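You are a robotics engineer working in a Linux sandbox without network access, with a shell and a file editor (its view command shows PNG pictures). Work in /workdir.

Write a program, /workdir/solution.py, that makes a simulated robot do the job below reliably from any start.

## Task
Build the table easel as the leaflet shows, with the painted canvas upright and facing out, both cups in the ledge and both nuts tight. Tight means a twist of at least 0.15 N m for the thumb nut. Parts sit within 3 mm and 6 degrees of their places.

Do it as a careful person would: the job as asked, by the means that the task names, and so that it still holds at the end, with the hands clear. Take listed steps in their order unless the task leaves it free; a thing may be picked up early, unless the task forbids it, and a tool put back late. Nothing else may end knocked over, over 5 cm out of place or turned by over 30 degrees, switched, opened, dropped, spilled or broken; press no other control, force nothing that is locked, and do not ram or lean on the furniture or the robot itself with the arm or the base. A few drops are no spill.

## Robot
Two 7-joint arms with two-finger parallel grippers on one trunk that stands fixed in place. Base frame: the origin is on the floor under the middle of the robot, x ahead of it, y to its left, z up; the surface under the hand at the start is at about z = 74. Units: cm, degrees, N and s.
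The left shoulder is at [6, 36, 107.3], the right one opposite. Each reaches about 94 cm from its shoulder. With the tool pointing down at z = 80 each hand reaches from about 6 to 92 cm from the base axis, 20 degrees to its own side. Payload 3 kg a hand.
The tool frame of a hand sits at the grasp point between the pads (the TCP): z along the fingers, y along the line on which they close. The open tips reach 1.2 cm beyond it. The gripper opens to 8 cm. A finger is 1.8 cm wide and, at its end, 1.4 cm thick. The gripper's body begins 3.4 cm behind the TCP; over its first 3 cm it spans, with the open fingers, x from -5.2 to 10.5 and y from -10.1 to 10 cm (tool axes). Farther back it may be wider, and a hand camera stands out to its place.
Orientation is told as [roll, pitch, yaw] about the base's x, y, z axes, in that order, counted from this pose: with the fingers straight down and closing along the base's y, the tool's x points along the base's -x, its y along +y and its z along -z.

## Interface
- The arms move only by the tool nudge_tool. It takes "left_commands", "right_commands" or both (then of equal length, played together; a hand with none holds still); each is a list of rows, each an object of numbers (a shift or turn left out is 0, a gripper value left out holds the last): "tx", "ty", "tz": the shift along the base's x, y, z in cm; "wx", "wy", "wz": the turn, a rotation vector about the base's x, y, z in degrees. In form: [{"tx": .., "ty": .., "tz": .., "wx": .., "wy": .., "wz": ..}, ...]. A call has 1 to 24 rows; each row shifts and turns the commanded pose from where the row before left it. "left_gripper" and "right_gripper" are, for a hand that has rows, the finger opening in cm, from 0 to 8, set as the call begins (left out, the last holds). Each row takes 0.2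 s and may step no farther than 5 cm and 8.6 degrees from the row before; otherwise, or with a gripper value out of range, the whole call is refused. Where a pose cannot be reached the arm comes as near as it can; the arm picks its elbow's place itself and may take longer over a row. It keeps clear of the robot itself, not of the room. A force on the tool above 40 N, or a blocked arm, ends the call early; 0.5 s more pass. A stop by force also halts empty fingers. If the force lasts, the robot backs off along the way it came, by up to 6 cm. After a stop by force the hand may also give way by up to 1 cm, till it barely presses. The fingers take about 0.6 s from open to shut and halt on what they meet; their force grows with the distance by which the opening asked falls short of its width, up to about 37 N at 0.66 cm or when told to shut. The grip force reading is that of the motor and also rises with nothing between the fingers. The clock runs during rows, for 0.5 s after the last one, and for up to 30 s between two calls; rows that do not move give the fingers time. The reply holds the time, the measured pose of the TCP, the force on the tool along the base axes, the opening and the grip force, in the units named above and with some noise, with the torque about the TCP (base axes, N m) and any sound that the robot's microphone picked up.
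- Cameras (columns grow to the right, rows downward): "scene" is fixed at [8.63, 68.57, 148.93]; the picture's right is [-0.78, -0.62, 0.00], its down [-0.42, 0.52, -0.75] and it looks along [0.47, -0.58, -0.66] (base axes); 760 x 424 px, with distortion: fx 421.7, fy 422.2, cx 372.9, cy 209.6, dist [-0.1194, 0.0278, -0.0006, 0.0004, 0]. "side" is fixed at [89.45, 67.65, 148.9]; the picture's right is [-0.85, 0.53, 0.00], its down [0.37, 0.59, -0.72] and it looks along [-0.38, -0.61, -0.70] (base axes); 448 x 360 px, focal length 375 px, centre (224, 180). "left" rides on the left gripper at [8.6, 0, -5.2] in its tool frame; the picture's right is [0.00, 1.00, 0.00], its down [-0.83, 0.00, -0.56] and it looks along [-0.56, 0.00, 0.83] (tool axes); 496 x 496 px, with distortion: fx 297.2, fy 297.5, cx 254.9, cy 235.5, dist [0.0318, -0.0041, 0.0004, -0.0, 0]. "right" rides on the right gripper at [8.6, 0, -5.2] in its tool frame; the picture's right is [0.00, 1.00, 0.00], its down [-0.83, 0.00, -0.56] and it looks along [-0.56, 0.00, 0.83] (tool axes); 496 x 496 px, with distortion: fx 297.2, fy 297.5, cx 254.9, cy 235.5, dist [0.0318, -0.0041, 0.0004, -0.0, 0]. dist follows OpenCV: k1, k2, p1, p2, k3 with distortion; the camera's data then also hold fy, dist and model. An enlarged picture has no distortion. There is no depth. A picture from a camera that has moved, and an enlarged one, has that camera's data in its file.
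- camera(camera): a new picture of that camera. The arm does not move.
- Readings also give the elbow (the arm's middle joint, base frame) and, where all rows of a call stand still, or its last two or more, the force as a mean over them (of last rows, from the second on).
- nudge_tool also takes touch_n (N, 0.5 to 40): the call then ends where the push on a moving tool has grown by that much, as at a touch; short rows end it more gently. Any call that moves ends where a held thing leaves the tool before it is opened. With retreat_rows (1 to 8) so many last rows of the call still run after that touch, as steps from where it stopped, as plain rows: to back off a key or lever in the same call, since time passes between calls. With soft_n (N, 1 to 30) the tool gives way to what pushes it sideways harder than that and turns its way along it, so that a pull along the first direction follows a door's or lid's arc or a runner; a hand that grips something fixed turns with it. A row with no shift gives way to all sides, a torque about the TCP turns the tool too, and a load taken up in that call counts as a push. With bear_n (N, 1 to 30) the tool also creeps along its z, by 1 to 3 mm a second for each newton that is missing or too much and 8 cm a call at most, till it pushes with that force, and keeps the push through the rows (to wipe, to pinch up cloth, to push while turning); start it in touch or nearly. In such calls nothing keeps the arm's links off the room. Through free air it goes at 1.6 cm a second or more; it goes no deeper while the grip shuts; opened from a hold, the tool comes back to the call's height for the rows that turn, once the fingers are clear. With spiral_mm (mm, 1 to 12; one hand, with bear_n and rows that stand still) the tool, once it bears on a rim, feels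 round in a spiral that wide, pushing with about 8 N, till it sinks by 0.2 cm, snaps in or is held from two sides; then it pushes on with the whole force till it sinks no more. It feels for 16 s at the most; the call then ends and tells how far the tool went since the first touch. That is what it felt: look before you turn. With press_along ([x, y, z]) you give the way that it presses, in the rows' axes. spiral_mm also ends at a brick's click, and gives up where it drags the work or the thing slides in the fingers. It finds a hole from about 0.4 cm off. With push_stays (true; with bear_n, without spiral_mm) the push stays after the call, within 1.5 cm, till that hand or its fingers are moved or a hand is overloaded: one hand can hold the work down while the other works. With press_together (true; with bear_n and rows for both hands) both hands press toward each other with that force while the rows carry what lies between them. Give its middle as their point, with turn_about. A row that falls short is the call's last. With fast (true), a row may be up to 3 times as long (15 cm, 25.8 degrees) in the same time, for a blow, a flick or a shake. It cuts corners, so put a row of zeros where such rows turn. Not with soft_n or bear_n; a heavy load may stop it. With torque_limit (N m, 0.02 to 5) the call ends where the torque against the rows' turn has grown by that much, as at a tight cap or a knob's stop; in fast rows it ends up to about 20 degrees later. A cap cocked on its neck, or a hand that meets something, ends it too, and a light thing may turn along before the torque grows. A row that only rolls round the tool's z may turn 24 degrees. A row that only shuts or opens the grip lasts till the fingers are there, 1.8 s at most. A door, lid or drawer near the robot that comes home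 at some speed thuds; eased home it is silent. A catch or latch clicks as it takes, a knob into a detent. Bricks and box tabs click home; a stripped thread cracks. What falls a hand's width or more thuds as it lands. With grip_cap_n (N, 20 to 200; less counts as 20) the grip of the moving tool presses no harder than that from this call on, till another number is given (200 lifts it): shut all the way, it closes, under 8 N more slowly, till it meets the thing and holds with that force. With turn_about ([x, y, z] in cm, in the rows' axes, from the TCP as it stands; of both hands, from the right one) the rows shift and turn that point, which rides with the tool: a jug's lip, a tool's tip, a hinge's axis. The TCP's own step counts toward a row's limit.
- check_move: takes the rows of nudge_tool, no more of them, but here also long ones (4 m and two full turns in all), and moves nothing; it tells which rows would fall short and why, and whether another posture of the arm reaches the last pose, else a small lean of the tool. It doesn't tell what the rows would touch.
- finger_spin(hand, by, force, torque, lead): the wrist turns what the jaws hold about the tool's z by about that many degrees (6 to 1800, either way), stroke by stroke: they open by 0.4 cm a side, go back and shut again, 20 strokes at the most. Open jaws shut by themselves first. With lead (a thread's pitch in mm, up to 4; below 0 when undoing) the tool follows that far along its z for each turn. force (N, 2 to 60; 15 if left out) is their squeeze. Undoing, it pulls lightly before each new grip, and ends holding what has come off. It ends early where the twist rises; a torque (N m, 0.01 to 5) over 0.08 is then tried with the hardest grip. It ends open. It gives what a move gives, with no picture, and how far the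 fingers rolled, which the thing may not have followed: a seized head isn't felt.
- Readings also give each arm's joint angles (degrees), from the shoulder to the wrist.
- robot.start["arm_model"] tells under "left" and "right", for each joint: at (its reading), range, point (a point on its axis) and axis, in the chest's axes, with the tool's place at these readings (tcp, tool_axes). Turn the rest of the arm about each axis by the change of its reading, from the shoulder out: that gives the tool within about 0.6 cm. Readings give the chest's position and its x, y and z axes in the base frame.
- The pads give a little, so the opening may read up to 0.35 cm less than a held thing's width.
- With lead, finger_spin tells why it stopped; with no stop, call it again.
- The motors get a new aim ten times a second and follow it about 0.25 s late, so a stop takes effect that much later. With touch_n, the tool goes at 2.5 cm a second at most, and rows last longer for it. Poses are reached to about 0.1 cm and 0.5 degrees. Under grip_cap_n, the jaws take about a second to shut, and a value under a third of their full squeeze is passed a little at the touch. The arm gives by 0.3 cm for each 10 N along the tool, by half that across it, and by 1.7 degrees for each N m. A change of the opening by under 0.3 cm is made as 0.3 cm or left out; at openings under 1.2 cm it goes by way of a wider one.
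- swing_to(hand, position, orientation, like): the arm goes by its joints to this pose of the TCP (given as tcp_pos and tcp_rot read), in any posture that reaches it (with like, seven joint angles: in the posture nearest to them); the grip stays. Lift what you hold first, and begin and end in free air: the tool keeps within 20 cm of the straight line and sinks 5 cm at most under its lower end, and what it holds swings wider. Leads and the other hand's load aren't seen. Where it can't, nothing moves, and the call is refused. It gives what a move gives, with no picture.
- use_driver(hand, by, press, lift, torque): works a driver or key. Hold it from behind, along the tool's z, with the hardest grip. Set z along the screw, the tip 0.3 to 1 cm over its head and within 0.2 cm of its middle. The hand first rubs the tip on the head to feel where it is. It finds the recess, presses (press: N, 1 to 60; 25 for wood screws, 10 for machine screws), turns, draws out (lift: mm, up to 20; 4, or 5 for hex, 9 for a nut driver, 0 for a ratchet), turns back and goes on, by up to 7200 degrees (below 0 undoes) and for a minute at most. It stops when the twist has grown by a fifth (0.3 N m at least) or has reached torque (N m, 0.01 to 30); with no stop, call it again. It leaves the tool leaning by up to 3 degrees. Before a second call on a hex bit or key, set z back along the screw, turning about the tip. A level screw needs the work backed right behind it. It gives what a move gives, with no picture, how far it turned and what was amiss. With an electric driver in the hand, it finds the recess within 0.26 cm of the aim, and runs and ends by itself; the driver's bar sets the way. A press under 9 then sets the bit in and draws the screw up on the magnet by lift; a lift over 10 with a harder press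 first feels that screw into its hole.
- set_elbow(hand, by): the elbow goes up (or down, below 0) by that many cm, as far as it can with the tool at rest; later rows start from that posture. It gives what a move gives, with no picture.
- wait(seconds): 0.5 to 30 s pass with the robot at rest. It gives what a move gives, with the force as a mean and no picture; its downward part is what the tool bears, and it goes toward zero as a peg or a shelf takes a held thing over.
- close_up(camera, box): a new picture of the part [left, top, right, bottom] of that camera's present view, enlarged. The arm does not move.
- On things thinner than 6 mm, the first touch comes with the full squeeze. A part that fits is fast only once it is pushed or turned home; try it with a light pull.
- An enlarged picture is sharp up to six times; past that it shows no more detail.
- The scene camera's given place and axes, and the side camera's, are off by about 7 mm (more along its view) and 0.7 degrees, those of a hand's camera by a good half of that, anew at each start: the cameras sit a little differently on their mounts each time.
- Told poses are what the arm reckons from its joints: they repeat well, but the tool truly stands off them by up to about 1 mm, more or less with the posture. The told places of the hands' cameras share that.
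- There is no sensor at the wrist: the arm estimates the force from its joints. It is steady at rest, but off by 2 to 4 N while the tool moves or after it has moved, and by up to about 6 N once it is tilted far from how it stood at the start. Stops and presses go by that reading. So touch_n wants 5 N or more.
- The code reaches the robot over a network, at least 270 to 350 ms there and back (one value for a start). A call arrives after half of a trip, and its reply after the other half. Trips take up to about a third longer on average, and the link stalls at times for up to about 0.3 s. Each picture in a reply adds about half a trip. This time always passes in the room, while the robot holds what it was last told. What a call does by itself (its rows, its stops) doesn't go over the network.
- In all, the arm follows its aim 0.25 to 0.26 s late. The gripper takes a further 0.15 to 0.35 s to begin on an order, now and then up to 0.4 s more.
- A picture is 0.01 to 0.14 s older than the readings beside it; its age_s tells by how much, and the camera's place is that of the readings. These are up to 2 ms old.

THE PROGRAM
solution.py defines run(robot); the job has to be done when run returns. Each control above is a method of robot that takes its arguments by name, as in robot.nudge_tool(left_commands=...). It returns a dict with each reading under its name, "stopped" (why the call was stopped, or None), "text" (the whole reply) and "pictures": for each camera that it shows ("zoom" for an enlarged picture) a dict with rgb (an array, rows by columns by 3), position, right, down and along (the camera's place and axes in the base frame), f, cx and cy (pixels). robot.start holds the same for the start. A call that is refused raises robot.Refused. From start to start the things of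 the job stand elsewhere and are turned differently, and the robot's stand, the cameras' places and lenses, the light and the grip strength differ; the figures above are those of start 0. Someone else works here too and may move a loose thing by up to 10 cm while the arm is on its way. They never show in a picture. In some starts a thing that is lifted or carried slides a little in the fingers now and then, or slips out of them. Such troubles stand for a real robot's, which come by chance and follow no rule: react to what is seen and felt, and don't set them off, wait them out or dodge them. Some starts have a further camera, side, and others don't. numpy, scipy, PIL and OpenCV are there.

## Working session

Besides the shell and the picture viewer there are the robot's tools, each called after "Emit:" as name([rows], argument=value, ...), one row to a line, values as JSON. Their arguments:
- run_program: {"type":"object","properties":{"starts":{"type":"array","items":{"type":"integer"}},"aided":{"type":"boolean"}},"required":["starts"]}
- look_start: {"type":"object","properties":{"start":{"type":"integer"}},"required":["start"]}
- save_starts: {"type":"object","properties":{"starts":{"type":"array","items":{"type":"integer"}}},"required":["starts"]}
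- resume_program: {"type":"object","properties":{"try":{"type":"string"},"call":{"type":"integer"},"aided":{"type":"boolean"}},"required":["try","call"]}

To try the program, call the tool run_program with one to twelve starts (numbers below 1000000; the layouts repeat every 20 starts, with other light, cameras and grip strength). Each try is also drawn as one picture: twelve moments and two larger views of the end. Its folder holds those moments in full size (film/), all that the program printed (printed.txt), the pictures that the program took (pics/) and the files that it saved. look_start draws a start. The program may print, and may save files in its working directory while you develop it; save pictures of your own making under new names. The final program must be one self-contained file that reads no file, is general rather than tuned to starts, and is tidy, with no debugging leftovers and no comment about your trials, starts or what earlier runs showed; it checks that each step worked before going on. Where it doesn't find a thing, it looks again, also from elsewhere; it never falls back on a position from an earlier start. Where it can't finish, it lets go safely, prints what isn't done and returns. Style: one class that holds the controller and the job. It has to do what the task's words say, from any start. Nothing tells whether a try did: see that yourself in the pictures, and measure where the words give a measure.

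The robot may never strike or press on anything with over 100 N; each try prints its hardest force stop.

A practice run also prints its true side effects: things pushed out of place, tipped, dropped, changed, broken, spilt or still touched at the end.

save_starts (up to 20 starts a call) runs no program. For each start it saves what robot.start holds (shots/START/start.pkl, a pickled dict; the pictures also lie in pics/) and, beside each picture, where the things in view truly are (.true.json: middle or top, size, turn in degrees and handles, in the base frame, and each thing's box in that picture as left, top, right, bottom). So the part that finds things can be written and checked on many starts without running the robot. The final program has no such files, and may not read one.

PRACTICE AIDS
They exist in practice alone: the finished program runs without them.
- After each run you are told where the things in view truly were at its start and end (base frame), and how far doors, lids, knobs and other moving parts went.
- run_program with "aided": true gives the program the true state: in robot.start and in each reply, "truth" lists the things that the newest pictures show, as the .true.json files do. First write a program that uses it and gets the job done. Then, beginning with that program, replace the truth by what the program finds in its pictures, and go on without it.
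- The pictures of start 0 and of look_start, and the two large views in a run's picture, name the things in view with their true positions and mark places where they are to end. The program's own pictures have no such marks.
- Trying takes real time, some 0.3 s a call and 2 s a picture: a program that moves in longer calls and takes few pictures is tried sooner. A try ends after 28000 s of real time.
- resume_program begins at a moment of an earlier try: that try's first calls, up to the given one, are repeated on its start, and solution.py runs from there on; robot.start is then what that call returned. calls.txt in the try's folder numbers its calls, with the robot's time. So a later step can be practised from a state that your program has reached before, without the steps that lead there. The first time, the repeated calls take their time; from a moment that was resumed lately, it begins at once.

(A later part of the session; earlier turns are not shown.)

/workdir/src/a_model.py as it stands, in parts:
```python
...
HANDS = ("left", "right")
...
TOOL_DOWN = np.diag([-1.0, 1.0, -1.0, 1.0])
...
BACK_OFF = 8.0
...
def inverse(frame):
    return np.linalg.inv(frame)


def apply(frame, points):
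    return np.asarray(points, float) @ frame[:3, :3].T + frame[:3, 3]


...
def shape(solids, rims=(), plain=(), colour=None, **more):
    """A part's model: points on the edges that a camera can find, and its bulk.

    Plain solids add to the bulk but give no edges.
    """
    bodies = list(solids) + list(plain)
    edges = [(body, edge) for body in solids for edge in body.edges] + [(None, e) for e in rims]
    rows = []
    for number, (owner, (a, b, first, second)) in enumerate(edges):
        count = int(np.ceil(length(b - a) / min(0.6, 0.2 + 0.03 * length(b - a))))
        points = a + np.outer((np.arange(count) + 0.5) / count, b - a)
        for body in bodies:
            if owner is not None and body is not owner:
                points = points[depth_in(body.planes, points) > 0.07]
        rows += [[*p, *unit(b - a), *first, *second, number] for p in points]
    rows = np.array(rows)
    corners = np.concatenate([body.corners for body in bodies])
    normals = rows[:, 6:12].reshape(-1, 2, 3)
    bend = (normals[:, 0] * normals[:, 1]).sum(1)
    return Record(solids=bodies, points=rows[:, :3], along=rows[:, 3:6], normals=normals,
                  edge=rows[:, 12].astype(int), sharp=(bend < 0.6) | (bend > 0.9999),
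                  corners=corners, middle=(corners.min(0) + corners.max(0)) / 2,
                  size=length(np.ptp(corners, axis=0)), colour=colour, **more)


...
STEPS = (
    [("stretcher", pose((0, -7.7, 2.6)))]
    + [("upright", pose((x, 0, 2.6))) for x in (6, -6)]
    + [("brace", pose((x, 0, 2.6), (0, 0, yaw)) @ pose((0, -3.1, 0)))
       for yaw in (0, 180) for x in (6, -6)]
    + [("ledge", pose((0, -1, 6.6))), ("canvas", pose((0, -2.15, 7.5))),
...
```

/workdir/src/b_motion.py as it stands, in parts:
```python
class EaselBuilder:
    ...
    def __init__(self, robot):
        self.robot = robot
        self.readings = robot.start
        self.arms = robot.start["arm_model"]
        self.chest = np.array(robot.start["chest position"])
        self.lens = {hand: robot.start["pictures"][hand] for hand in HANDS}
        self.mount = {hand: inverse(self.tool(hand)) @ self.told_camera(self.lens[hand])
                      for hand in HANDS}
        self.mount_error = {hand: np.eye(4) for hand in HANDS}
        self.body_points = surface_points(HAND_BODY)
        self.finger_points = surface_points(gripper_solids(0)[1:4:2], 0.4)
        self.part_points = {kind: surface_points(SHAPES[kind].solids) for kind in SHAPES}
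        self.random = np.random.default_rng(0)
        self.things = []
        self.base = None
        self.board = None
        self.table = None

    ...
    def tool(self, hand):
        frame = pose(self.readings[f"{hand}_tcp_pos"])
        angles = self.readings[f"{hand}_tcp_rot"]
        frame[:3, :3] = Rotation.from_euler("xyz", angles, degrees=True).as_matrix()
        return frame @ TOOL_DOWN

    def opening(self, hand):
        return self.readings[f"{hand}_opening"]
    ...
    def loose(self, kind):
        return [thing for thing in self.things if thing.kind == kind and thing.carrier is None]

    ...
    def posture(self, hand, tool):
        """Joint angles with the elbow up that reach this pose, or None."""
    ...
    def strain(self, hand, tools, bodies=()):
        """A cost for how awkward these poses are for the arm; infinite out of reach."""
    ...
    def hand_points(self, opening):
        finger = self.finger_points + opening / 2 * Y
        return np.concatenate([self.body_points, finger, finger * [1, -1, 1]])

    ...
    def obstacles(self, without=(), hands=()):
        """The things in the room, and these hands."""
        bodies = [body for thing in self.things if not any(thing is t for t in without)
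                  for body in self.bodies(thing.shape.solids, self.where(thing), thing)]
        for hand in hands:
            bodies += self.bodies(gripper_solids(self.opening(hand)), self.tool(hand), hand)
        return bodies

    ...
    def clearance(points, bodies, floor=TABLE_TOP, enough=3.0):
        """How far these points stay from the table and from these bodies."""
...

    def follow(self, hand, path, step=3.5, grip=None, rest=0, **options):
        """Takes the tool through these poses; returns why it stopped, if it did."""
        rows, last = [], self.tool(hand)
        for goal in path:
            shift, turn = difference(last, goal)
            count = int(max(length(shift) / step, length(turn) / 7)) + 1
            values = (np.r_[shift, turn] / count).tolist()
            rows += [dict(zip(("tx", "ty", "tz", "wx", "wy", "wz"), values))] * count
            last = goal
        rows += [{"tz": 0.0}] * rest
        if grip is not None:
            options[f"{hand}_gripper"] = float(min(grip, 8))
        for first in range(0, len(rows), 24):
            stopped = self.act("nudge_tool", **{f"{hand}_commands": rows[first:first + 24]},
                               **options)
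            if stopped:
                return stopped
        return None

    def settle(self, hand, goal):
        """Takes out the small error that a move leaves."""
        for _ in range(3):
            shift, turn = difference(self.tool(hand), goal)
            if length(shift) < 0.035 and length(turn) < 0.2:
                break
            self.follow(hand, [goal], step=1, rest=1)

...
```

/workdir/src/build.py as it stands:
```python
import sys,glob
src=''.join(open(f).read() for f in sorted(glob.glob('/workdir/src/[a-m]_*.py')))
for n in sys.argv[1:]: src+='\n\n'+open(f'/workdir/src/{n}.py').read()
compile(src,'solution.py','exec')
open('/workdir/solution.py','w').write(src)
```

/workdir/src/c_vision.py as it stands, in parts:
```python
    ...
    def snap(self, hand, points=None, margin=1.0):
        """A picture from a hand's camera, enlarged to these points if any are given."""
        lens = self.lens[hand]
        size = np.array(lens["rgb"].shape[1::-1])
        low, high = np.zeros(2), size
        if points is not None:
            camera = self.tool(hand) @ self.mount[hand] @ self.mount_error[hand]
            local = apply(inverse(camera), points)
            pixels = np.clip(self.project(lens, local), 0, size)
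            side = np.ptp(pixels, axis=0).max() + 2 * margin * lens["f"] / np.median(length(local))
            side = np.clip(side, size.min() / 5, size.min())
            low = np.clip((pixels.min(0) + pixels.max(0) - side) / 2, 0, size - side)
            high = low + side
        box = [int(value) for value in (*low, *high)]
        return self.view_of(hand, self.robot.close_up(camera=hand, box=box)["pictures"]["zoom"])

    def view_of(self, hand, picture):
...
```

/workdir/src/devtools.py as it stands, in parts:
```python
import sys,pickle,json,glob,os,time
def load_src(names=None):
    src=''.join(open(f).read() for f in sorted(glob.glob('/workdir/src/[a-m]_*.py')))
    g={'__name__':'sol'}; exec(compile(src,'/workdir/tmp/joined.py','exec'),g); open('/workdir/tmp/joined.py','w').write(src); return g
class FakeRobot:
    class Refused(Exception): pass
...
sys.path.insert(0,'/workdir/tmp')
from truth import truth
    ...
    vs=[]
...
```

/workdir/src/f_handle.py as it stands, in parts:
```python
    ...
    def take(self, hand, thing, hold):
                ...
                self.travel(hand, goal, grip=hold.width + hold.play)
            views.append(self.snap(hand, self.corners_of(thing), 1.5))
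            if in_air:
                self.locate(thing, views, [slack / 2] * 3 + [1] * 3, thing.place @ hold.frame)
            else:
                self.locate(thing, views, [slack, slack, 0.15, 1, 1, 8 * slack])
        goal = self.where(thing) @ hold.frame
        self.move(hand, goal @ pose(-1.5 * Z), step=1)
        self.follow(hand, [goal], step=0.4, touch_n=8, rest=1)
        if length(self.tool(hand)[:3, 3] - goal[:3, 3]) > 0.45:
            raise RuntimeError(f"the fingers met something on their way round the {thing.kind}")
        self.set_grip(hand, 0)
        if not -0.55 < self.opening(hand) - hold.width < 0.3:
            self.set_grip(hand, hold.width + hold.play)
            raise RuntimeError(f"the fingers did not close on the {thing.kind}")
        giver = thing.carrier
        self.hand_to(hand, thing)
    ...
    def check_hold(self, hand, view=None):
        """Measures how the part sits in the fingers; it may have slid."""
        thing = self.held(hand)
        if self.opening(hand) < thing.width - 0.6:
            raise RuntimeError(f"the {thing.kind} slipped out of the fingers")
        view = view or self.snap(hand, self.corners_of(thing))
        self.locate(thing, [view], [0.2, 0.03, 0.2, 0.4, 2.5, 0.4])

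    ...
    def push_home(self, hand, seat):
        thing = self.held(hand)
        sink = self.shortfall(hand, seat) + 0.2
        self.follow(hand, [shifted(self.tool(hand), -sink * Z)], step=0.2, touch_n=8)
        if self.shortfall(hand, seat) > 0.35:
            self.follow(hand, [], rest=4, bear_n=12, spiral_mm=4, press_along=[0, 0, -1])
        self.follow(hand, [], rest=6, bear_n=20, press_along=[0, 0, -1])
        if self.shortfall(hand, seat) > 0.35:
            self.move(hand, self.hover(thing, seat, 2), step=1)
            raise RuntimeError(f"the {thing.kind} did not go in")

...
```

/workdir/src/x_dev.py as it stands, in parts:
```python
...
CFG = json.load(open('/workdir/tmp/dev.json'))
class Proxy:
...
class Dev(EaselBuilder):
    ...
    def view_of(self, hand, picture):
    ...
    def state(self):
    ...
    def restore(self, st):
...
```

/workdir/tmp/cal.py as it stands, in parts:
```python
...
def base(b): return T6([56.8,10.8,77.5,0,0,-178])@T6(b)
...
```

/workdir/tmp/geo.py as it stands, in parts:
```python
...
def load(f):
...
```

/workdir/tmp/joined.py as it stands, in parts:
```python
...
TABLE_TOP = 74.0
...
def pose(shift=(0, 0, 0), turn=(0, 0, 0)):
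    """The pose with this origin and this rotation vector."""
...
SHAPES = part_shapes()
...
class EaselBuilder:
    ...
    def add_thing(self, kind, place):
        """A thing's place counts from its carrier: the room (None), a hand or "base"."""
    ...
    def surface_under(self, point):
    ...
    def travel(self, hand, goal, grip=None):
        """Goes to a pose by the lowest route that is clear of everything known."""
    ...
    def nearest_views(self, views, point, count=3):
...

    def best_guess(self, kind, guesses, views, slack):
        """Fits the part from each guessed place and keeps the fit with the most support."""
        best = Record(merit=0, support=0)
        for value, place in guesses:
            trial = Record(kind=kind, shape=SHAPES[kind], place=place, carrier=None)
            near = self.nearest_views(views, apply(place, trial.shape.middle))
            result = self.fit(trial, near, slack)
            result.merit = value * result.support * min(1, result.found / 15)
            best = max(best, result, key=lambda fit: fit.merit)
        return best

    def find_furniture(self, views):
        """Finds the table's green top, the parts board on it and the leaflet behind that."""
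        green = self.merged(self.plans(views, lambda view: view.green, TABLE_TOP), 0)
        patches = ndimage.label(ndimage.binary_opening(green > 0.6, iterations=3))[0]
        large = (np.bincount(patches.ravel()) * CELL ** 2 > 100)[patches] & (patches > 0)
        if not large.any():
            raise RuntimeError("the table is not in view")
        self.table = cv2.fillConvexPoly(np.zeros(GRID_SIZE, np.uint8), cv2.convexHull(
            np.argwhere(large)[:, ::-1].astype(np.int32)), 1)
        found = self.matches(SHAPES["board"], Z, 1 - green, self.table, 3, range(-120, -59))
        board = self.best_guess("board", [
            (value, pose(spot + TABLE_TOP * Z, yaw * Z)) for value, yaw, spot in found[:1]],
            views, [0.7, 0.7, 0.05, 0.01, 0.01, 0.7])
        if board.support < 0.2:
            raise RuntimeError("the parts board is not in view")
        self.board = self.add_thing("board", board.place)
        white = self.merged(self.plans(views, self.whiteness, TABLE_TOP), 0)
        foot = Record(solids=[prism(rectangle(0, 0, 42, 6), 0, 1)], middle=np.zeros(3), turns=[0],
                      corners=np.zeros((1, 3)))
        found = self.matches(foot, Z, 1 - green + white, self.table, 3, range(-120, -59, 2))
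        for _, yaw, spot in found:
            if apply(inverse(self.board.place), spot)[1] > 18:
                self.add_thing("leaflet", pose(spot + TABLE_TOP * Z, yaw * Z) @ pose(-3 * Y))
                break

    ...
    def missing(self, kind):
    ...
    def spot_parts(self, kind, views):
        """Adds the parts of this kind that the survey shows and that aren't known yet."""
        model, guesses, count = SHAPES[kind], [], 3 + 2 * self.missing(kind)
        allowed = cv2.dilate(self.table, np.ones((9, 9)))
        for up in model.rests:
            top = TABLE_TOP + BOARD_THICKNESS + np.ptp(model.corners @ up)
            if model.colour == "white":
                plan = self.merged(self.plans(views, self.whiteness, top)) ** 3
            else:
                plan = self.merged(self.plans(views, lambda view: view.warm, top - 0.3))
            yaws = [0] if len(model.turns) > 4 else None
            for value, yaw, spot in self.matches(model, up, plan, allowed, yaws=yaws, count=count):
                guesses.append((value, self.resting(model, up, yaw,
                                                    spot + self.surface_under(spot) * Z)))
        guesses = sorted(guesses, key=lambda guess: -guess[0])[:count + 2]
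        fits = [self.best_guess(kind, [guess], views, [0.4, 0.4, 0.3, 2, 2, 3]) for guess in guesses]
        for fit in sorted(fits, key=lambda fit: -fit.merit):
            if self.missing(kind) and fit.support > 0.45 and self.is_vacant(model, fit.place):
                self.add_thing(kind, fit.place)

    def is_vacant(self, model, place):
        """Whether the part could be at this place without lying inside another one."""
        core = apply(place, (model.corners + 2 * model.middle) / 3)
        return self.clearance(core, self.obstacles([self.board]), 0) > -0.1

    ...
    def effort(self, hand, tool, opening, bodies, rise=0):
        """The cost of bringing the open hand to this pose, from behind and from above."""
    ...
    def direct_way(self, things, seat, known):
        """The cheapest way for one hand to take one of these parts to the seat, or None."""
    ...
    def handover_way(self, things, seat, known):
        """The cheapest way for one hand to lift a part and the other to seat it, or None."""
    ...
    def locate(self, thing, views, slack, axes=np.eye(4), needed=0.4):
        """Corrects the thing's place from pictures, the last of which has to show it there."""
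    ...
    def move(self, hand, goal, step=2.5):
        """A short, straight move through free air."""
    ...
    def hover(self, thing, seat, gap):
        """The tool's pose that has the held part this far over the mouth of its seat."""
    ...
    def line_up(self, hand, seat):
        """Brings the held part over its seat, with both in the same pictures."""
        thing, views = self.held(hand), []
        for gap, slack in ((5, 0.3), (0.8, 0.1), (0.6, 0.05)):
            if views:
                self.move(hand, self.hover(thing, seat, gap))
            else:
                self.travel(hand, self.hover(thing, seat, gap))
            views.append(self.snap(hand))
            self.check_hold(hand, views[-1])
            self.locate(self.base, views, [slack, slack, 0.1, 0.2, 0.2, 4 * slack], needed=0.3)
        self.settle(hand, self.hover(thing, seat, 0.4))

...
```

View /workdir/tmp/a.png

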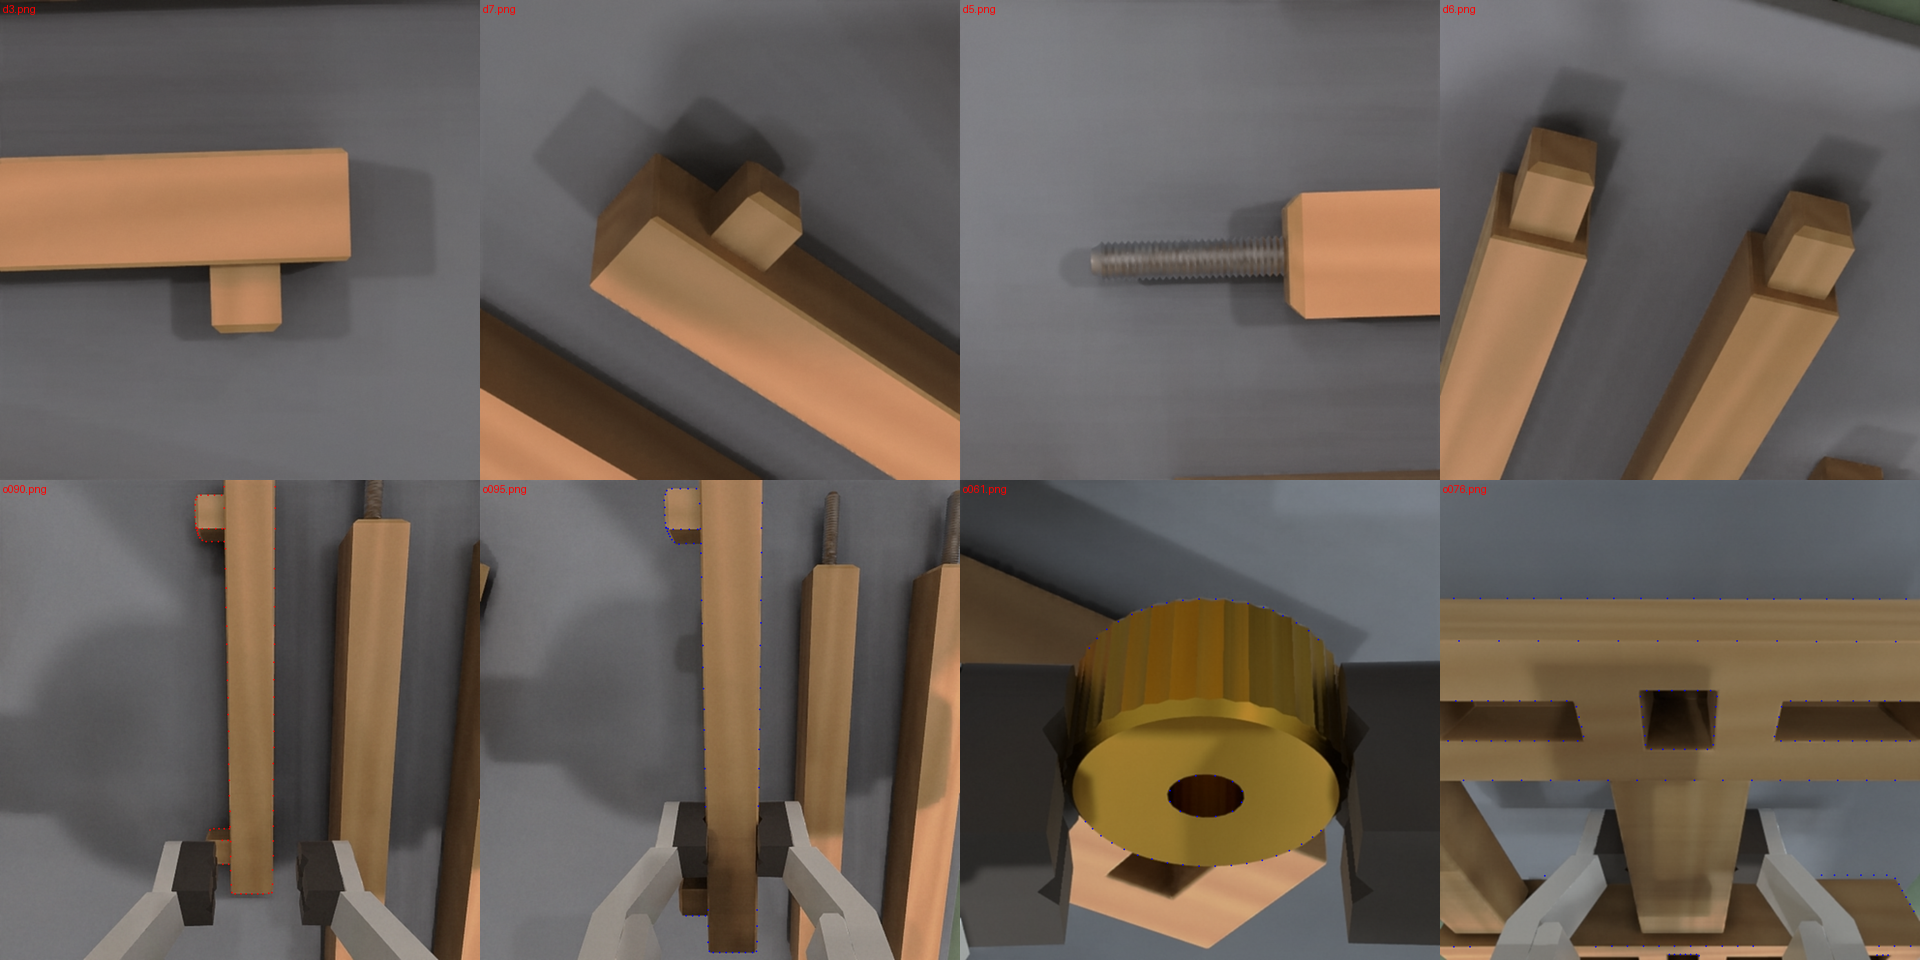

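```bash
cd /workdir && python3 - <<'E'
def sub(p,*pairs):
    s=open(p).read()
    for a,b in zip(pairs[::2],pairs[1::2]):
        assert a in s,(p,a)
        s=s.replace(a,b)
    open(p,'w').write(s)
open('tmp/ed.py','w').write('''def sub(p,*pairs):
    p='/workdir/src/'+p+'.py'
    s=open(p).read()
    for a,b in zip(pairs[::2],pairs[1::2]):
        assert a in s,(p,a)
        s=s.replace(a,b)
    open(p,'w').write(s)
def cut(p,start,end,new):
    p='/workdir/src/'+p+'.py'
    s=open(p).read()
    a=s.index(start); b=s.index(end,a) if end else len(s)
    open(p,'w').write(s[:a]+new+s[b:])
''')
sub('src/a_model.py','(bend < 0.6)','(bend < 0.8)')
sub('src/b_motion.py','''        self.readings = robot.start
''','''        self.readings = robot.start
        self.bias = {hand: np.eye(4) for hand in HANDS}
''','''        return frame @ TOOL_DOWN

''','''        return frame @ TOOL_DOWN @ self.bias[hand]

''','grip=None, rest=0,','grip=None, rest=2,','[goal], step=1, rest=1)','[goal], step=1)')
sub('src/c_vision.py','''        return self.view_of(hand, self.robot.close_up(camera=hand, box=box)["pictures"]["zoom"])
''','''        view = self.view_of(hand, self.robot.close_up(camera=hand, box=box)["pictures"]["zoom"])
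        self.bias[hand] = self.bias[hand] @ inverse(self.tool(hand)) @ view.frames[hand]
        return view
''')
sub('src/f_handle.py','touch_n=8, rest=1)','touch_n=8)','[0.2, 0.03, 0.2, 0.4, 2.5, 0.4]','[0.15, 0.06, 0.15, 0.4, 2, 0.4]')
E
cat > tmp/plan.py <<'E'
# offline planning from a saved state: plan.py state.pkl first_step
import sys; sys.path.insert(0,'src')
from devtools import *
globals().update(load_src(['x_dev']))
b=offline(sys.argv[1])
def why(hand,tool,opening,thing,rise=0):
    points=b.hand_points(opening); bodies=b.obstacles([thing])
    swept = np.concatenate([apply(tool, points - back * Z) for back in (0, 2, 5, BACK_OFF)]+ [apply(tool, points) + up * Z for up in np.arange(2, rise + 4, 2)])
    c={}
    for x in bodies:
        r=b.clearance(swept,[x],0)
        if r<.7: c[x.owner.kind]=round(float(min(r,c.get(x.owner.kind,9))),2)
    q=b.posture(hand,tool)
    print('  ',hand,'z',tool[:3,2],c,None if q is None else q.round(),'%.2f %.2f %.2f'%(b.strain(hand,[tool]),b.strain(hand,[tool],bodies),b.effort(hand,tool,opening,bodies,rise)))
for n,(kind,seat) in list(enumerate(STEPS))[int(sys.argv[2]):]:
    if not b.loose(kind): continue
    t=time.time(); known={}
    w=b.direct_way(b.loose(kind),seat,known) or b.handover_way(b.loose(kind),seat,known)
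    if w is None: print(n,kind,'NONE'); th=b.loose(kind)[0]
    else:
        th=w.thing; print(n,kind,w.hand,'%.2f'%w.cost,th.place[:2,3],getattr(w,'meeting',np.zeros((4,4)))[:3,3],'%.1fs'%(time.time()-t))
    if str(n) in sys.argv[3:]:
        for hand in HANDS:
            for h in th.shape.grasps+th.shape.lifts:
                if (th.place@h.frame)[2,2]<-.5: why(hand,th.place@h.frame,h.width+1.6,th)
        print('  place')
        for hand in HANDS:
            for h in th.shape.grasps: why(hand,b.base.place@seat@h.frame,h.width+1,th,th.shape.lead)
    th.carrier='base'; th.place=seat
E
python3 - <<'E'
p='/workdir/src/devtools.py'; s=open(p).read()
s=s.replace("""    g={'__name__'""","""    for n in names or []: src+='\\n\\n'+open(f'/workdir/src/{n}.py').read()
    g={'__name__'""")
open(p,'w').write(s)
open('/workdir/src/x_dev.py','a').write('''

def offline(f, start=None):
    st = pickle.load(open(f, 'rb'))
    st = st[0] if len(st) == 2 else pickle.loads(st[2])
    i = int(f.split('_start')[1].split('/')[0])
    class R: Refused = Exception
    R.start = pickle.load(open(f'/workdir/shots/{i % 20}/start.pkl', 'rb'))
    b = Dev(Proxy(R)); b.restore({**st, 'd': {**st['d']}})
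    CFG['keep'] = 0
    return b
''')
E
python3 tmp/plan.py runs/010_start10/state_1.pkl 1 2 5
```

```text
1 upright left 2.92 [45.77 48.01] [0. 0. 0.] 0.8s
2 upright NONE
   left z [ 0.13  0.5  -0.86] {'board': -0.43} [ 53.  38. -49. 145. -29.   7. -47.] 1.49 1.49 inf
   left z [ 0.14  0.34 -0.93] {'board': -0.44} [ 42.  33. -41. 148. -19.   1. -62.] 1.41 1.41 inf
   right z [ 0.13  0.5  -0.86] {'board': -0.43} None inf inf inf
   right z [ 0.14  0.34 -0.93] {'board': -0.44} None inf inf inf
  place
   left z [-0.86 -0.   -0.5 ] {} [   9.   47.    4.   84.    9.  107. -169.] 0.04 0.04 0.47
   left z [ 0.   -0.87 -0.5 ] {} [ -22.   23.   23.  134.   71.   56. -150.] 0.73 0.73 0.86
   left z [ 0.87  0.   -0.5 ] {} None inf inf inf
   left z [ 0.    0.87 -0.5 ] {'upright': -0.89} [ 96.  67. -66. 116.   9.  66. 113.] 1.39 inf inf
   left z [-0.94 -0.   -0.35] {'base': 0.49} [   9.   56.    5.   73.   11.  120. -167.] 0.05 0.05 inf
   left z [ 0.   -0.94 -0.34] {} [ -25.   28.   22.  132.   73.   64. -154.] 0.65 0.65 0.78
   left z [ 0.94  0.   -0.34] {'base': 0.49, 'stretcher': 0.07} None inf inf inf
   left z [ 0.    0.94 -0.34] {'base': 0.2, 'upright': -0.88} [ 97.  75. -67. 112.   8.  73. 113.] 1.45 inf inf
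   right z [-0.86 -0.   -0.5 ] {} None inf inf inf
   right z [ 0.   -0.87 -0.5 ] {} None inf inf inf
   right z [ 0.87  0.   -0.5 ] {} [103.  65. -58. 100. -33.  15. 108.] 1.07 1.07 1.54
   right z [ 0.    0.87 -0.5 ] {'upright': -0.89} [  -6.   70.   63.  106.   24.   -1. -100.] 0.67 inf inf
   right z [-0.94 -0.   -0.35] {'base': 0.49} None inf inf inf
   right z [ 0.   -0.94 -0.34] {} None inf inf inf
   right z [ 0.94  0.   -0.34] {'base': 0.49, 'stretcher': 0.07} [111.  79. -67. 101. -23.  13. 111.] 1.45 1.45 inf
   right z [ 0.    0.94 -0.34] {'base': 0.2, 'upright': -0.88} [ -12.   84.   72.  106.   19.   -3. -108.] 1.07 inf inf
3 brace left 0.19 [ 47.31 -23.78] [ 56.37   7.06 107.  ] 4.3s
4 brace left 0.21 [ 47.29 -16.06] [ 56.37   7.06 107.  ] 3.8s
5 brace right 1.82 [47.26 -8.35] [ 55.    -5.06 107.65] 3.6s
   left z [-0.   -0.18 -0.98] {'board': 0.08} [ 38.  39.   9. 117.   6.  18. -52.] 0.14 0.14 0.42
   left z [ 0.   -0.02 -1.  ] {'board': 0.2} [ 47.  39.   1. 112.   1.  27. -44.] 0.02 0.02 0.24
   left z [ 0.    0.03 -1.  ] {'board': 0.19} [  25.   43.   23.  109.  -30.   35. -203.] 0.91 0.91 1.24
   right z [-0.   -0.18 -0.98] {'board': 0.08} [ 71.  34. -32. 132.  22.  27. 113.] 1.40 1.40 1.82
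   right z [ 0.   -0.02 -1.  ] {'board': 0.2} [ 52.  29. -15. 135.  21.  19. 109.] 1.23 1.23 1.85
   right z [ 0.    0.03 -1.  ] {'board': 0.19} [ 31.  28.   2. 137.   2.  15. -59.] 0.65 0.65 0.99
  place
   left z [-0.56 -0.   -0.83] {'upright': 0.59} [  19.   44.    6.   92.    9.   75. -160.] 0.06 1.17 1.85
   right z [-0.56 -0.   -0.83] {'upright': 0.59} [  30.   63.    9.   59.   11.   86. -147.] 0.21 0.33 inf
6 brace right 1.99 [47.23 -0.63] [ 54.94  -4.96 107.54] 3.3s
7 ledge left 0.13 [73.53 39.14] [56.1  -4.17 95.12] 1.1s
8 canvas right 1.96 [ 69.67 -10.06] [0. 0. 0.] 0.3s
9 rail right 0.56 [61.44 -9.62] [0. 0. 0.] 0.4s
10 nut left 1.92 [ 54.02 -12.11] [0. 0. 0.] 2.2s
11 nut right 2.35 [54.02 -6.03] [0. 0. 0.] 1.4s
```

```bash
cd /workdir && PYTHONPATH=tmp python3 - <<'E'
from ed import *
cut('d_find','    def best_guess(self','    def find_furniture(','''    def fit_guess(self, kind, place, views):
        """Fits a part from a guessed place; it lies level unless it crosses the board's edge."""
        trial = Record(kind=kind, shape=SHAPES[kind], place=place, carrier=None)
        levels = {self.surface_under(point) for point in apply(place, trial.shape.corners)}
        slack = [0.4, 0.4, 0.04, 0.1, 0.1, 3] if len(levels) == 1 else [0.4, 0.4, 0.3, 4, 4, 3]
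        return self.fit(trial, self.nearest_views(views, apply(place, trial.shape.middle)), slack)

''')
cut('d_find','        board = self.best_guess("board"','        white = self.merged','''        if not found:
            raise RuntimeError("the parts board is not in view")
        _, yaw, spot = found[0]
        self.board = self.add_thing("board", pose(spot + TABLE_TOP * Z, yaw * Z))
        self.locate(self.board, self.nearest_views(views, self.board.place[:3, 3], 6),
                    [0.7, 0.7, 0.02, 0.01, 0.01, 0.7], needed=0)
''')
cut('d_find','        guesses = sorted(guesses, key','    def is_vacant','''        fits = []
        for value, place in sorted(guesses, key=lambda guess: -guess[0])[:count + 2]:
            fit = self.fit_guess(kind, place, views)
            fits.append((value * fit.support * min(1, fit.found / 15), fit))
        for _, fit in sorted(fits, key=lambda rated: -rated[0]):
            if self.missing(kind) and fit.support > 0.45 and self.is_vacant(model, fit.place):
                self.add_thing(kind, fit.place)

''')
E
echo '{"verbose":2,"last":7}' > tmp/dev.json; python3 src/build.py x_dev x_run1
```

```text
(no output)
```

Emit:
run_program(starts=[10])

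```text
start 10: the program ran to its end; ended at 365 s after 144 calls; force stops 0; side effects: easel upright1 is still touched; picture: runs/012_start10/film.png
truly, at the start (base frame, cm): easel base middle [60.1, 12.1, 76.2], turned -90.0 degrees; front stretcher middle [55.6, 34.0, 75.8], turned -90.0 degrees; upright middle [45.9, 37.5, 75.8], turned -155.0 degrees; corner brace middle [47.4, -2.0, 75.6], turned -110.0 degrees; corner brace middle [47.4, -9.7, 75.6], turned -110.0 degrees; upright middle [50.9, 37.5, 75.8], turned -155.0 degrees; corner brace middle [47.5, -17.4, 75.6], turned -110.0 degrees; corner brace middle [47.5, -25.1, 75.6], turned -110.0 degrees; canvas ledge middle [73.7, 39.2, 75.7], turned 65.0 degrees; painted canvas middle [69.7, -9.9, 82.4], turned -90.0 degrees; clamp rail middle [61.5, -9.4, 75.8], turned -90.0 degrees; dipper cup middle [75.9, 5.8, 75.7], turned 18.0 degrees; dipper cup middle [39.0, 8.6, 75.5], turned 93.0 degrees; thumb nut middle [47.6, 5.9, 75.5], turned -43.0 degrees; thumb nut middle [55.4, 0.4, 75.5], turned -7.0 degrees; long grey parts board middle [58.1, 12.1, 75.0], turned -90.0 degrees
truly, at the end (base frame, cm): easel base middle [53.6, 14.9, 76.2], turned -90.0 degrees; front stretcher middle [45.9, 14.9, 77.8], turned 90.0 degrees; upright middle [45.9, 37.5, 75.8], turned -129.0 degrees; corner brace middle [47.4, -2.0, 75.6], turned -109.0 degrees; corner brace middle [47.4, -9.7, 75.6], turned -109.0 degrees; upright middle [53.6, 8.9, 94.9], turned -90.0 degrees; corner brace middle [47.5, -17.4, 75.6], turned -109.0 degrees; corner brace middle [47.5, -25.1, 75.6], turned -109.0 degrees; canvas ledge middle [73.7, 39.2, 75.7], turned 65.0 degrees; painted canvas middle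 [69.7, -9.9, 82.4], turned -90.0 degrees; clamp rail middle [61.5, -9.4, 75.8], turned -90.0 degrees; dipper cup middle [75.9, 5.8, 75.7], turned 18.0 degrees; dipper cup middle [39.0, 8.6, 75.5], turned 93.0 degrees; thumb nut middle [54.1, -5.9, 75.5], turned -42.0 degrees; thumb nut middle [54.2, -12.0, 75.5], turned -6.0 degrees; long grey parts board middle [58.1, 12.1, 75.0], turned -90.0 degrees
 sup [0.71] n=51 d [-0.    0.07  0.06] [-0.2 -0.4 -0.2] sd [0.01 0.   0.01]
[119]   fit stretcher@right v119 sup [0.67] n=48 d [-0.01  0.    0.05] [-0.  -0.3  0.1] sd [0.01 0.   0.01]
[119]   fit base@None v119 sup [0.95] n=152 d [ 0.02 -0.    0.18] [-0.2 -0.2 -0.1] sd [0.01 0.01 0.01]
[121]   fit stretcher@right v121 sup [0.58] n=41 d [ 0.   -0.   -0.01] [0.1 0.  0. ] sd [0.01 0.   0.01]
[121]   fit base@None v121 sup [0.95 0.95] n=270 d [-0.01  0.01 -0.  ] [-0.1 -0.1 -0. ] sd [0. 0. 0.]
[123]   fit stretcher@right v123 sup [0.59] n=42 d [-0. -0. -0.] [0. 0. 0.] sd [0.01 0.   0.01]
[123]   fit base@None v123 sup [0.96 0.95 0.96] n=394 d [-0.  0. -0.] [ 0. -0.  0.] sd [0.02 0.02 0.02]
[126]   shortfall 1.40
[127]   nudge_tool right {'touch_n': 8} -> stopped in row 10 (right hand): the force on the tool changed by as much as was asked; the commanded pose now lies on the row's line, as far along as the tool got F [-0.9, -0.6, 0.1] at [45.87 14.82 78.88] op 1.74
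[127]   shortfall 0.05
[128]   nudge_tool right {'bear_n': 20, 'press_along': [0, 0, -1]} -> None F [-5.8, -8.1, 19.6] at [45.88 14.84 78.87] op 1.74
[128]   shortfall 0.04
== 1 at call 131 cpu 47
[133] take upright left at [50.8 40.  76.5] z [-0.    0.5  -0.87] x [-0.    0.87  0.5 ]
[135]   fit upright@None v135 sup [0.89] n=67 d [ 0.03 -0.1   0.08] [ 0.4 -0.1  0.1] sd [0.01 0.03 0.01]
[137]   fit upright@None v137 sup [0.88 0.87] n=116 d [ 0.02  0.01 -0.  ] [-0.1 -0.1 -0. ] sd [0.01 0.02 0.01]
[139]   nudge_tool left {'touch_n': 8} -> None F [0.0, -1.4, -0.4] at [50.78 39.97 76.55] op 3.42
[142]   fit upright@left v142 sup [0.86] n=44 d [ 0.01 -0.03 -0.06] [ 0.1 -0.1 -0.2] sd [0.02 0.01 0.04]
[144]   fit upright@left v144 sup [0.84] n=43 d [0.03 0.   0.02] [-0.  -0.3 -0. ] sd [0.02 0.01 0.04]
[144]   fit base@None v144 sup [0] n=0 d [0. 0. 0.] [0. 0. 0.] sd 
Traceback (most recent call last):
  File "solution.py", line 1372, in run
    b.mount_part(kind, seat); b.checkpoint(str(i + 1))
    ~~~~~~~~~~~~^^^^^^^^^^^^
  File "solution.py", line 1224, in mount_part
    self.line_up(hand, seat)
    ~~~~~~~~~~~~^^^^^^^^^^^^
  File "solution.py", line 1184, in line_up
    self.locate(self.base, views, [slack, slack, 0.1, 0.2, 0.2, 4 * slack], needed=0.3)
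    ~~~~~~~~~~~^^^^^^^^^^^^^^^^^^^^^^^^^^^^^^^^^^^^^^^^^^^^^^^^^^^^^^^^^^^^^^^^^^^^^^^^
  File "solution.py", line 1062, in locate
    raise RuntimeError(f"the {thing.kind} is not where it was expected")
RuntimeError: the base is not where it was expected
```

```bash
cd /workdir && PYTHONPATH=tmp python3 - <<'E'
from ed import *
sub('f_handle','''        for gap, slack in ((5, 0.3), (0.8, 0.1), (0.6, 0.05)):
            if views:
                self.move(hand, self.hover(thing, seat, gap))
            else:
                self.travel(hand, self.hover(thing, seat, gap))
''','''        for back, slack in ((6, 0.3), (2, 0.1), (0, 0.05)):
            goal = self.hover(thing, seat, 0.6) @ pose(-back * Z)
            if views:
                self.move(hand, goal)
            else:
                self.travel(hand, goal)
''')
E
echo '{"verbose":2,"first":1,"last":7,"state":"/workdir/runs/012_start10/state_1.pkl"}' > tmp/dev.json; python3 src/build.py x_dev x_run1
```

```text
(no output)
```

Emit:
resume_program(try="012_start10", call=131)

```text
start 10: the program ran to its end; ended at 604 s after 117 calls; force stops 0; side effects: easel brace2 is still touched; picture: runs/013_start10/film.png
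truly, at the start (base frame, cm): easel base middle [60.1, 12.1, 76.2], turned -90.0 degrees; front stretcher middle [55.6, 34.0, 75.8], turned -90.0 degrees; upright middle [45.9, 37.5, 75.8], turned -155.0 degrees; corner brace middle [47.4, -2.0, 75.6], turned -110.0 degrees; corner brace middle [47.4, -9.7, 75.6], turned -110.0 degrees; upright middle [50.9, 37.5, 75.8], turned -155.0 degrees; corner brace middle [47.5, -17.4, 75.6], turned -110.0 degrees; corner brace middle [47.5, -25.1, 75.6], turned -110.0 degrees; canvas ledge middle [73.7, 39.2, 75.7], turned 65.0 degrees; painted canvas middle [69.7, -9.9, 82.4], turned -90.0 degrees; clamp rail middle [61.5, -9.4, 75.8], turned -90.0 degrees; dipper cup middle [75.9, 5.8, 75.7], turned 18.0 degrees; dipper cup middle [39.0, 8.6, 75.5], turned 93.0 degrees; thumb nut middle [47.6, 5.9, 75.5], turned -43.0 degrees; thumb nut middle [55.4, 0.4, 75.5], turned -7.0 degrees; long grey parts board middle [58.1, 12.1, 75.0], turned -90.0 degrees
truly, at the end (base frame, cm): easel base middle [53.6, 14.9, 76.2], turned -90.0 degrees; front stretcher middle [45.9, 14.9, 77.8], turned 90.0 degrees; upright middle [53.6, 21.0, 88.0], turned -179.0 degrees; corner brace middle [47.4, -2.0, 75.6], turned -108.0 degrees; corner brace middle [47.4, -9.7, 75.6], turned -108.0 degrees; upright middle [53.6, 9.0, 88.0], turned -90.0 degrees; corner brace middle [49.0, 17.5, 106.1], turned 127.0 degrees; corner brace middle [50.5, 9.0, 79.0], turned 90.0 degrees; canvas ledge middle [73.7, 39.2, 75.7], turned 65.0 degrees; painted canvas middle [69.7, -9.9, 82.4], turned -90.0 degrees; clamp rail middle [61.5, -9.4, 75.8], turned -90.0 degrees; dipper cup middle [75.9, 5.8, 75.7], turned 18.0 degrees; dipper cup middle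 [39.0, 8.6, 75.5], turned 93.0 degrees; thumb nut middle [54.1, -5.9, 75.5], turned -42.0 degrees; thumb nut middle [54.2, -12.0, 75.5], turned -6.0 degrees; long grey parts board middle [58.1, 12.1, 75.0], turned -90.0 degrees

[208]   fit base@None v208 sup [0.85] n=105 d [ 0.18 -0.03  0.06] [-0.2  0.5 -0.4] sd [0.02 0.01 0.01]
[210]   fit brace@right v210 sup [0.75] n=34 d [ 0.01 -0.   -0.01] [ 0.1  0.1 -0. ] sd [0.02 0.01 0.02]
[210]   fit base@None v210 sup [0.82 0.87] n=175 d [0.02 0.01 0.02] [-0.1 -0.1 -0. ] sd [0.01 0.   0.01]
[212]   fit brace@right v212 sup [0.94] n=28 d [-0.11  0.    0.04] [ 0.  -1.9  0.1] sd [0.03 0.01 0.02]
[212]   fit base@None v212 sup [0.87 0.86 0.84] n=237 d [-0.01  0.01 -0.  ] [0.2 0.1 0. ] sd [0.02 0.02 0.02]
[215]   shortfall 1.34
[216]   nudge_tool right {'touch_n': 8} -> None F [0.5, -2.8, 4.5] at [50.18  8.89 80.41] op 1.37
[216]   shortfall 0.05
[217]   nudge_tool right {'bear_n': 20, 'press_along': [0, 0, -1]} -> None F [0.1, -4.6, 20.0] at [50.17  8.92 80.4 ] op 1.37
[217]   shortfall 0.04
== 4 at call 220 cpu 12
[221] take brace left at [ 47.3 -16.7  76.4] z [-0.   -0.21 -0.98] x [ 0.    0.98 -0.21]
[224]   fit brace@None v224 sup [0.94] n=89 d [0.07 0.13 0.01] [0.6 0.3 0.1] sd [0.   0.01 0.01]
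[226]   fit brace@None v226 sup [0.87 0.9 ] n=174 d [-0.01 -0.01 -0.01] [-0.2  0.1  0. ] sd [0.   0.01 0.01]
[228]   nudge_tool left {'touch_n': 8} -> None F [0.3, -0.7, -1.2] at [ 47.35 -16.7   76.42] op 5.94
[231]   fit brace@left v231 sup [0.77] n=63 d [ 0.01 -0.02 -0.03] [ 0.2 -0.1  0. ] sd [0.01 0.   0.01]
[233]   fit brace@left v233 sup [0.65] n=55 d [ 0.01  0.   -0.01] [-0.2  0.1 -0.1] sd [0.01 0.   0.01]
[233] take brace right at [ 55.7   5.1 108.9] z [-0.3   0.77 -0.57] x [ 0.93  0.11 -0.34]
[236]   fit brace@left v236 sup [0.86] n=34 d [0.05 0.01 0.09] [ 0.2 -0.1  0.8] sd [0.04 0.   0.05]
[238]   fit brace@left v238 sup [0.8  0.72] n=52 d [-0.04  0.12  0.01] [0.2 0.2 0.2] sd [0.02 0.   0.02]
[240]   nudge_tool right {'touch_n': 8} -> None F [0.1, -1.2, 0.6] at [ 55.83   4.99 108.89] op 2.97
[246]   fit brace@right v246 sup [0.86] n=39 d [-0.05  0.08  0.01] [-0.3  0.2 -0. ] sd [0.01 0.01 0.01]
Traceback (most recent call last):
  File "solution.py", line 1373, in run
    b.mount_part(kind, seat); b.checkpoint(str(i + 1))
    ~~~~~~~~~~~~^^^^^^^^^^^^
  File "solution.py", line 1225, in mount_part
    self.line_up(hand, seat)
    ~~~~~~~~~~~~^^^^^^^^^^^^
  File "solution.py", line 1182, in line_up
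    self.travel(hand, goal)
    ~~~~~~~~~~~^^^^^^^^^^^^
  File "solution.py", line 533, in travel
    raise RuntimeError(f"the {hand} hand did not arrive ({stopped or 'out of reach'})")
RuntimeError: the right hand did not arrive (out of reach)
```

```bash
cd /workdir && head -50 runs/013_start10/printed.txt | cut -c1-200 | sed 's/stopped in row.*as the tool got/TOUCH/'; python3 tmp/mont.py 4 0 480 runs/013_start10/o{144,148,175,197,199,206,208,212}.png || ls runs/013_start10/
```

```text
[133] take upright left at [50.8 40.  76.5] z [-0.    0.5  -0.87] x [-0.    0.87  0.5 ]
[135]   fit upright@None v135 sup [0.92] n=77 d [ 0.03 -0.09  0.08] [0.4 0.3 0.1] sd [0.01 0.03 0.01]
[137]   fit upright@None v137 sup [0.91 0.87] n=118 d [ 0.    0.   -0.01] [-0.1 -0.2 -0. ] sd [0.01 0.02 0.01]
[139]   nudge_tool left {'touch_n': 8} -> None F [0.3, -0.6, -1.0] at [50.87 39.98 76.52] op 3.42
[142]   fit upright@left v142 sup [0.82] n=42 d [ 0.03 -0.04 -0.02] [-0.1 -0.3  0. ] sd [0.02 0.01 0.04]
[144]   fit upright@left v144 sup [0.84] n=43 d [ 0.01 -0.    0.02] [-0.  -0.1  0. ] sd [0.02 0.01 0.04]
[144]   fit base@None v144 sup [1.] n=88 d [-0.04 -0.02 -0.1 ] [0.2 0.3 0.2] sd [0.02 0.03 0.02]
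[146]   fit upright@left v146 sup [0.86] n=44 d [0.   0.   0.01] [-0. -0. -0.] sd [0.02 0.01 0.05]
[146]   fit base@None v146 sup [1. 1.] n=168 d [0.03 0.03 0.03] [ 0.1  0.1 -0.2] sd [0.01 0.02 0.02]
[148]   fit upright@left v148 sup [0.8] n=41 d [-0.02  0.   -0.  ] [-0.   0.2 -0. ] sd [0.02 0.01 0.04]
[148]   fit base@None v148 sup [1. 1. 1.] n=242 d [-0.    0.01  0.01] [ 0.1  0.  -0.1] sd [0.02 0.02 0.03]
[151]   shortfall 2.00
[152]   nudge_tool left {'touch_n': 8} -> None F [-1.4, 0.2, 5.2] at [53.53  9.54 85.55] op 1.74
[152]   shortfall 0.01
[153]   nudge_tool left {'bear_n': 20, 'press_along': [0, 0, -1]} -> None F [-4.0, 1.2, 18.8] at [53.62  9.56 85.57] op 1.74
[153]   shortfall 0.04
== 2 at call 156 cpu 4
[156] take upright left at [45.8 40.  76.5] z [-0.    0.5  -0.87] x [-0.01  0.87  0.5 ]
[158]   fit upright@None v158 sup [0.92] n=69 d [ 0.03 -0.02  0.06] [0.2 0.  0. ] sd [0.01 0.03 0.01]
[160]   fit upright@None v160 sup [0.92 0.89] n=120 d [-0.    0.01  0.01] [-0.  0. -0.] sd [0.01 0.01 0.01]
[162]   nudge_tool left {'touch_n': 8} -> None F [0.9, -1.1, -0.1] at [45.84 39.99 76.52] op 3.44
[165]   fit upright@left v165 sup [0.88] n=45 d [ 0.01 -0.05 -0.02] [-0.1 -0.1  0.2] sd [0.02 0.01 0.04]
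[168]   fit upright@left v168 sup [0.86] n=44 d [ 0.02 -0.    0.01] [-0.  -0.3 -0. ] sd [0.03 0.01 0.05]
[168]   fit base@None v168 sup [0.93] n=72 d [-0.    0.06 -0.08] [-0.2 -0.1  0.3] sd [0.03 0.01 0.01]
[170]   fit upright@left v170 sup [0.83] n=42 d [-0.03  0.    0.01] [-0.   0.3  0. ] sd [0.02 0.01 0.05]
[170]   fit base@None v170 sup [0.93 0.87] n=121 d [-0.02 -0.02  0.  ] [ 0.  -0.1 -0. ] sd [0.02 0.   0.01]
[172]   fit upright@left v172 sup [0.79] n=40 d [-0.05 -0.    0.08] [ 0.   1.1 -0. ] sd [0.03 0.01 0.05]
[172]   fit base@None v172 sup [0.93 0.86 0.83] n=152 d [-0.   -0.01  0.01] [-0.1 -0.1 -0. ] sd [0.03 0.02 0.02]
[175]   shortfall 1.99
[176]   nudge_tool left {'touch_n': 8} -> stopped in row 13 (left hand): the force on the tool changed by as much as was asked; the commanded pose now lies on the row's line, as far along as the tool 
[176]   shortfall 0.12
[177]   nudge_tool left {'bear_n': 20, 'press_along': [0, 0, -1]} -> None F [-1.4, -1.8, 19.9] at [54.37 20.9  85.54] op 1.74
[177]   shortfall 0.10
== 3 at call 180 cpu 6
[180] take brace left at [ 47.4 -24.4  76.4] z [-0.   -0.21 -0.98] x [-0.    0.98 -0.21]
[183]   fit brace@None v183 sup [0.87] n=82 d [0.06 0.2  0.04] [ 0.7  0.4 -0.1] sd [0.   0.01 0.01]
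[185]   fit brace@None v185 sup [0.87 0.75] n=158 d [0.   0.03 0.04] [0.2 0.  0.1] sd [0.   0.01 0.01]
[187]   nudge_tool left {'touch_n': 8} -> None F [-0.4, -1.2, -1.0] at [ 47.44 -24.19  76.5 ] op 5.94
[190]   fit brace@left v190 sup [0.8] n=67 d [ 0.04 -0.01 -0.  ] [-0.4 -0.4 -0.4] sd [0.01 0.   0.01]
[192]   fit brace@left v192 sup [0.63] n=53 d [ 0.01  0.01 -0.01] [-0.2 -0.  -0.1] sd [0.01 0.   0.01]
[192] take brace right at [ 55.8   5.1 108.9] z [-0.3   0.76 -0.57] x [ 0.94  0.11 -0.33]
[195]   fit brace@left v195 sup [0.81] n=33 d [ 0.01 -0.03  0.06] [ 0.1 -0.3  0.6] sd [0.02 0.   0.03]
[197]   fit brace@left v197 sup [0.5  0.61] n=37 d [-0.04  0.11  0.03] [ 0.5 -0.3  0.4] sd [0.02 0.   0.02]
[199]   nudge_tool right {'touch_n': 8} -> None F [-0.3, -0.3, -0.3] at [ 55.85   4.93 108.88] op 2.94
[205]   fit brace@right v205 sup [0.89] n=40 d [-0.04  0.07 -0.  ] [ 0.2 -0.  -0.2] sd [0.01 0.01 0.01]
[208]   fit brace@right v208 sup [0.86] n=39 d [-0.   -0.    0.02] [-0.1  0.8  0.1] sd [0.02 0.01 0.02]
[208]   fit base@None v208 sup [0.85] n=105 d [ 0.18 -0.03  0.06] [-0.2  0.5 -0.4] sd [0.02 0.01 0.01]
[210]   fit brace@right v210 sup [0.75] n=34 d [ 0.01 -0.   -0.01] [ 0.1  0.1 -0. ] sd [0.02 0.01 0.02]
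[210]   fit base@None v210 sup [0.82 0.87] n=175 d [0.02 0.01 0.02] [-0.1 -0.1 -0. ] sd [0.01 0.   0.01]
[212]   fit brace@right v212 sup [0.94] n=28 d [-0.11  0.    0.04] [ 0.  -1.9  0.1] sd [0.03 0.01 0.02]
calls.txt
film
film.png
o135.png
o137.png
o142.png
o144.png
o146.png
o148.png
o158.png
o160.png
o165.png
o168.png
o170.png
o172.png
o183.png
o185.png
o190.png
o192.png
o195.png
o197.png
o205.png
o208.png
o210.png
o212.png
o224.png
o226.png
o231.png
o233.png
o236.png
o238.png
o246.png
pics
printed.txt
solution.py
state_2.pkl
state_3.pkl
state_4.pkl
v135.pkl
v137.pkl
v142.pkl
v144.pkl
v146.pkl
v148.pkl
v156.pkl
v158.pkl
v160.pkl
v165.pkl
v168.pkl
v170.pkl
v172.pkl
v180.pkl
v183.pkl
v185.pkl
v190.pkl
v192.pkl
v195.pkl
v197.pkl
v205.pkl
v208.pkl
v210.pkl
v212.pkl
v220.pkl
v224.pkl
v226.pkl
v231.pkl
v233.pkl
v236.pkl
v238.pkl
v246.pklTraceback (most recent call last):
  File "/workdir/tmp/mont.py", line 13, in <module>
    mont(sys.argv[4:],int(sys.argv[1]),rot=int(sys.argv[2]),size=int(sys.argv[3]))
    ~~~~^^^^^^^^^^^^^^^^^^^^^^^^^^^^^^^^^^^^^^^^^^^^^^^^^^^^^^^^^^^^^^^^^^^^^^^^^^
  File "/workdir/tmp/mont.py", line 7, in mont
    im=Image.open(f).convert('RGB').rotate(rot); k=size/max(im.size)
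       ~~~~~~~~~~^^^
    fp = builtins.open(filename, "rb")
FileNotFoundError: [Errno 2] No such file or directory: 'runs/013_start10/o175.png'
```

View /workdir/runs/013_start10/film.png

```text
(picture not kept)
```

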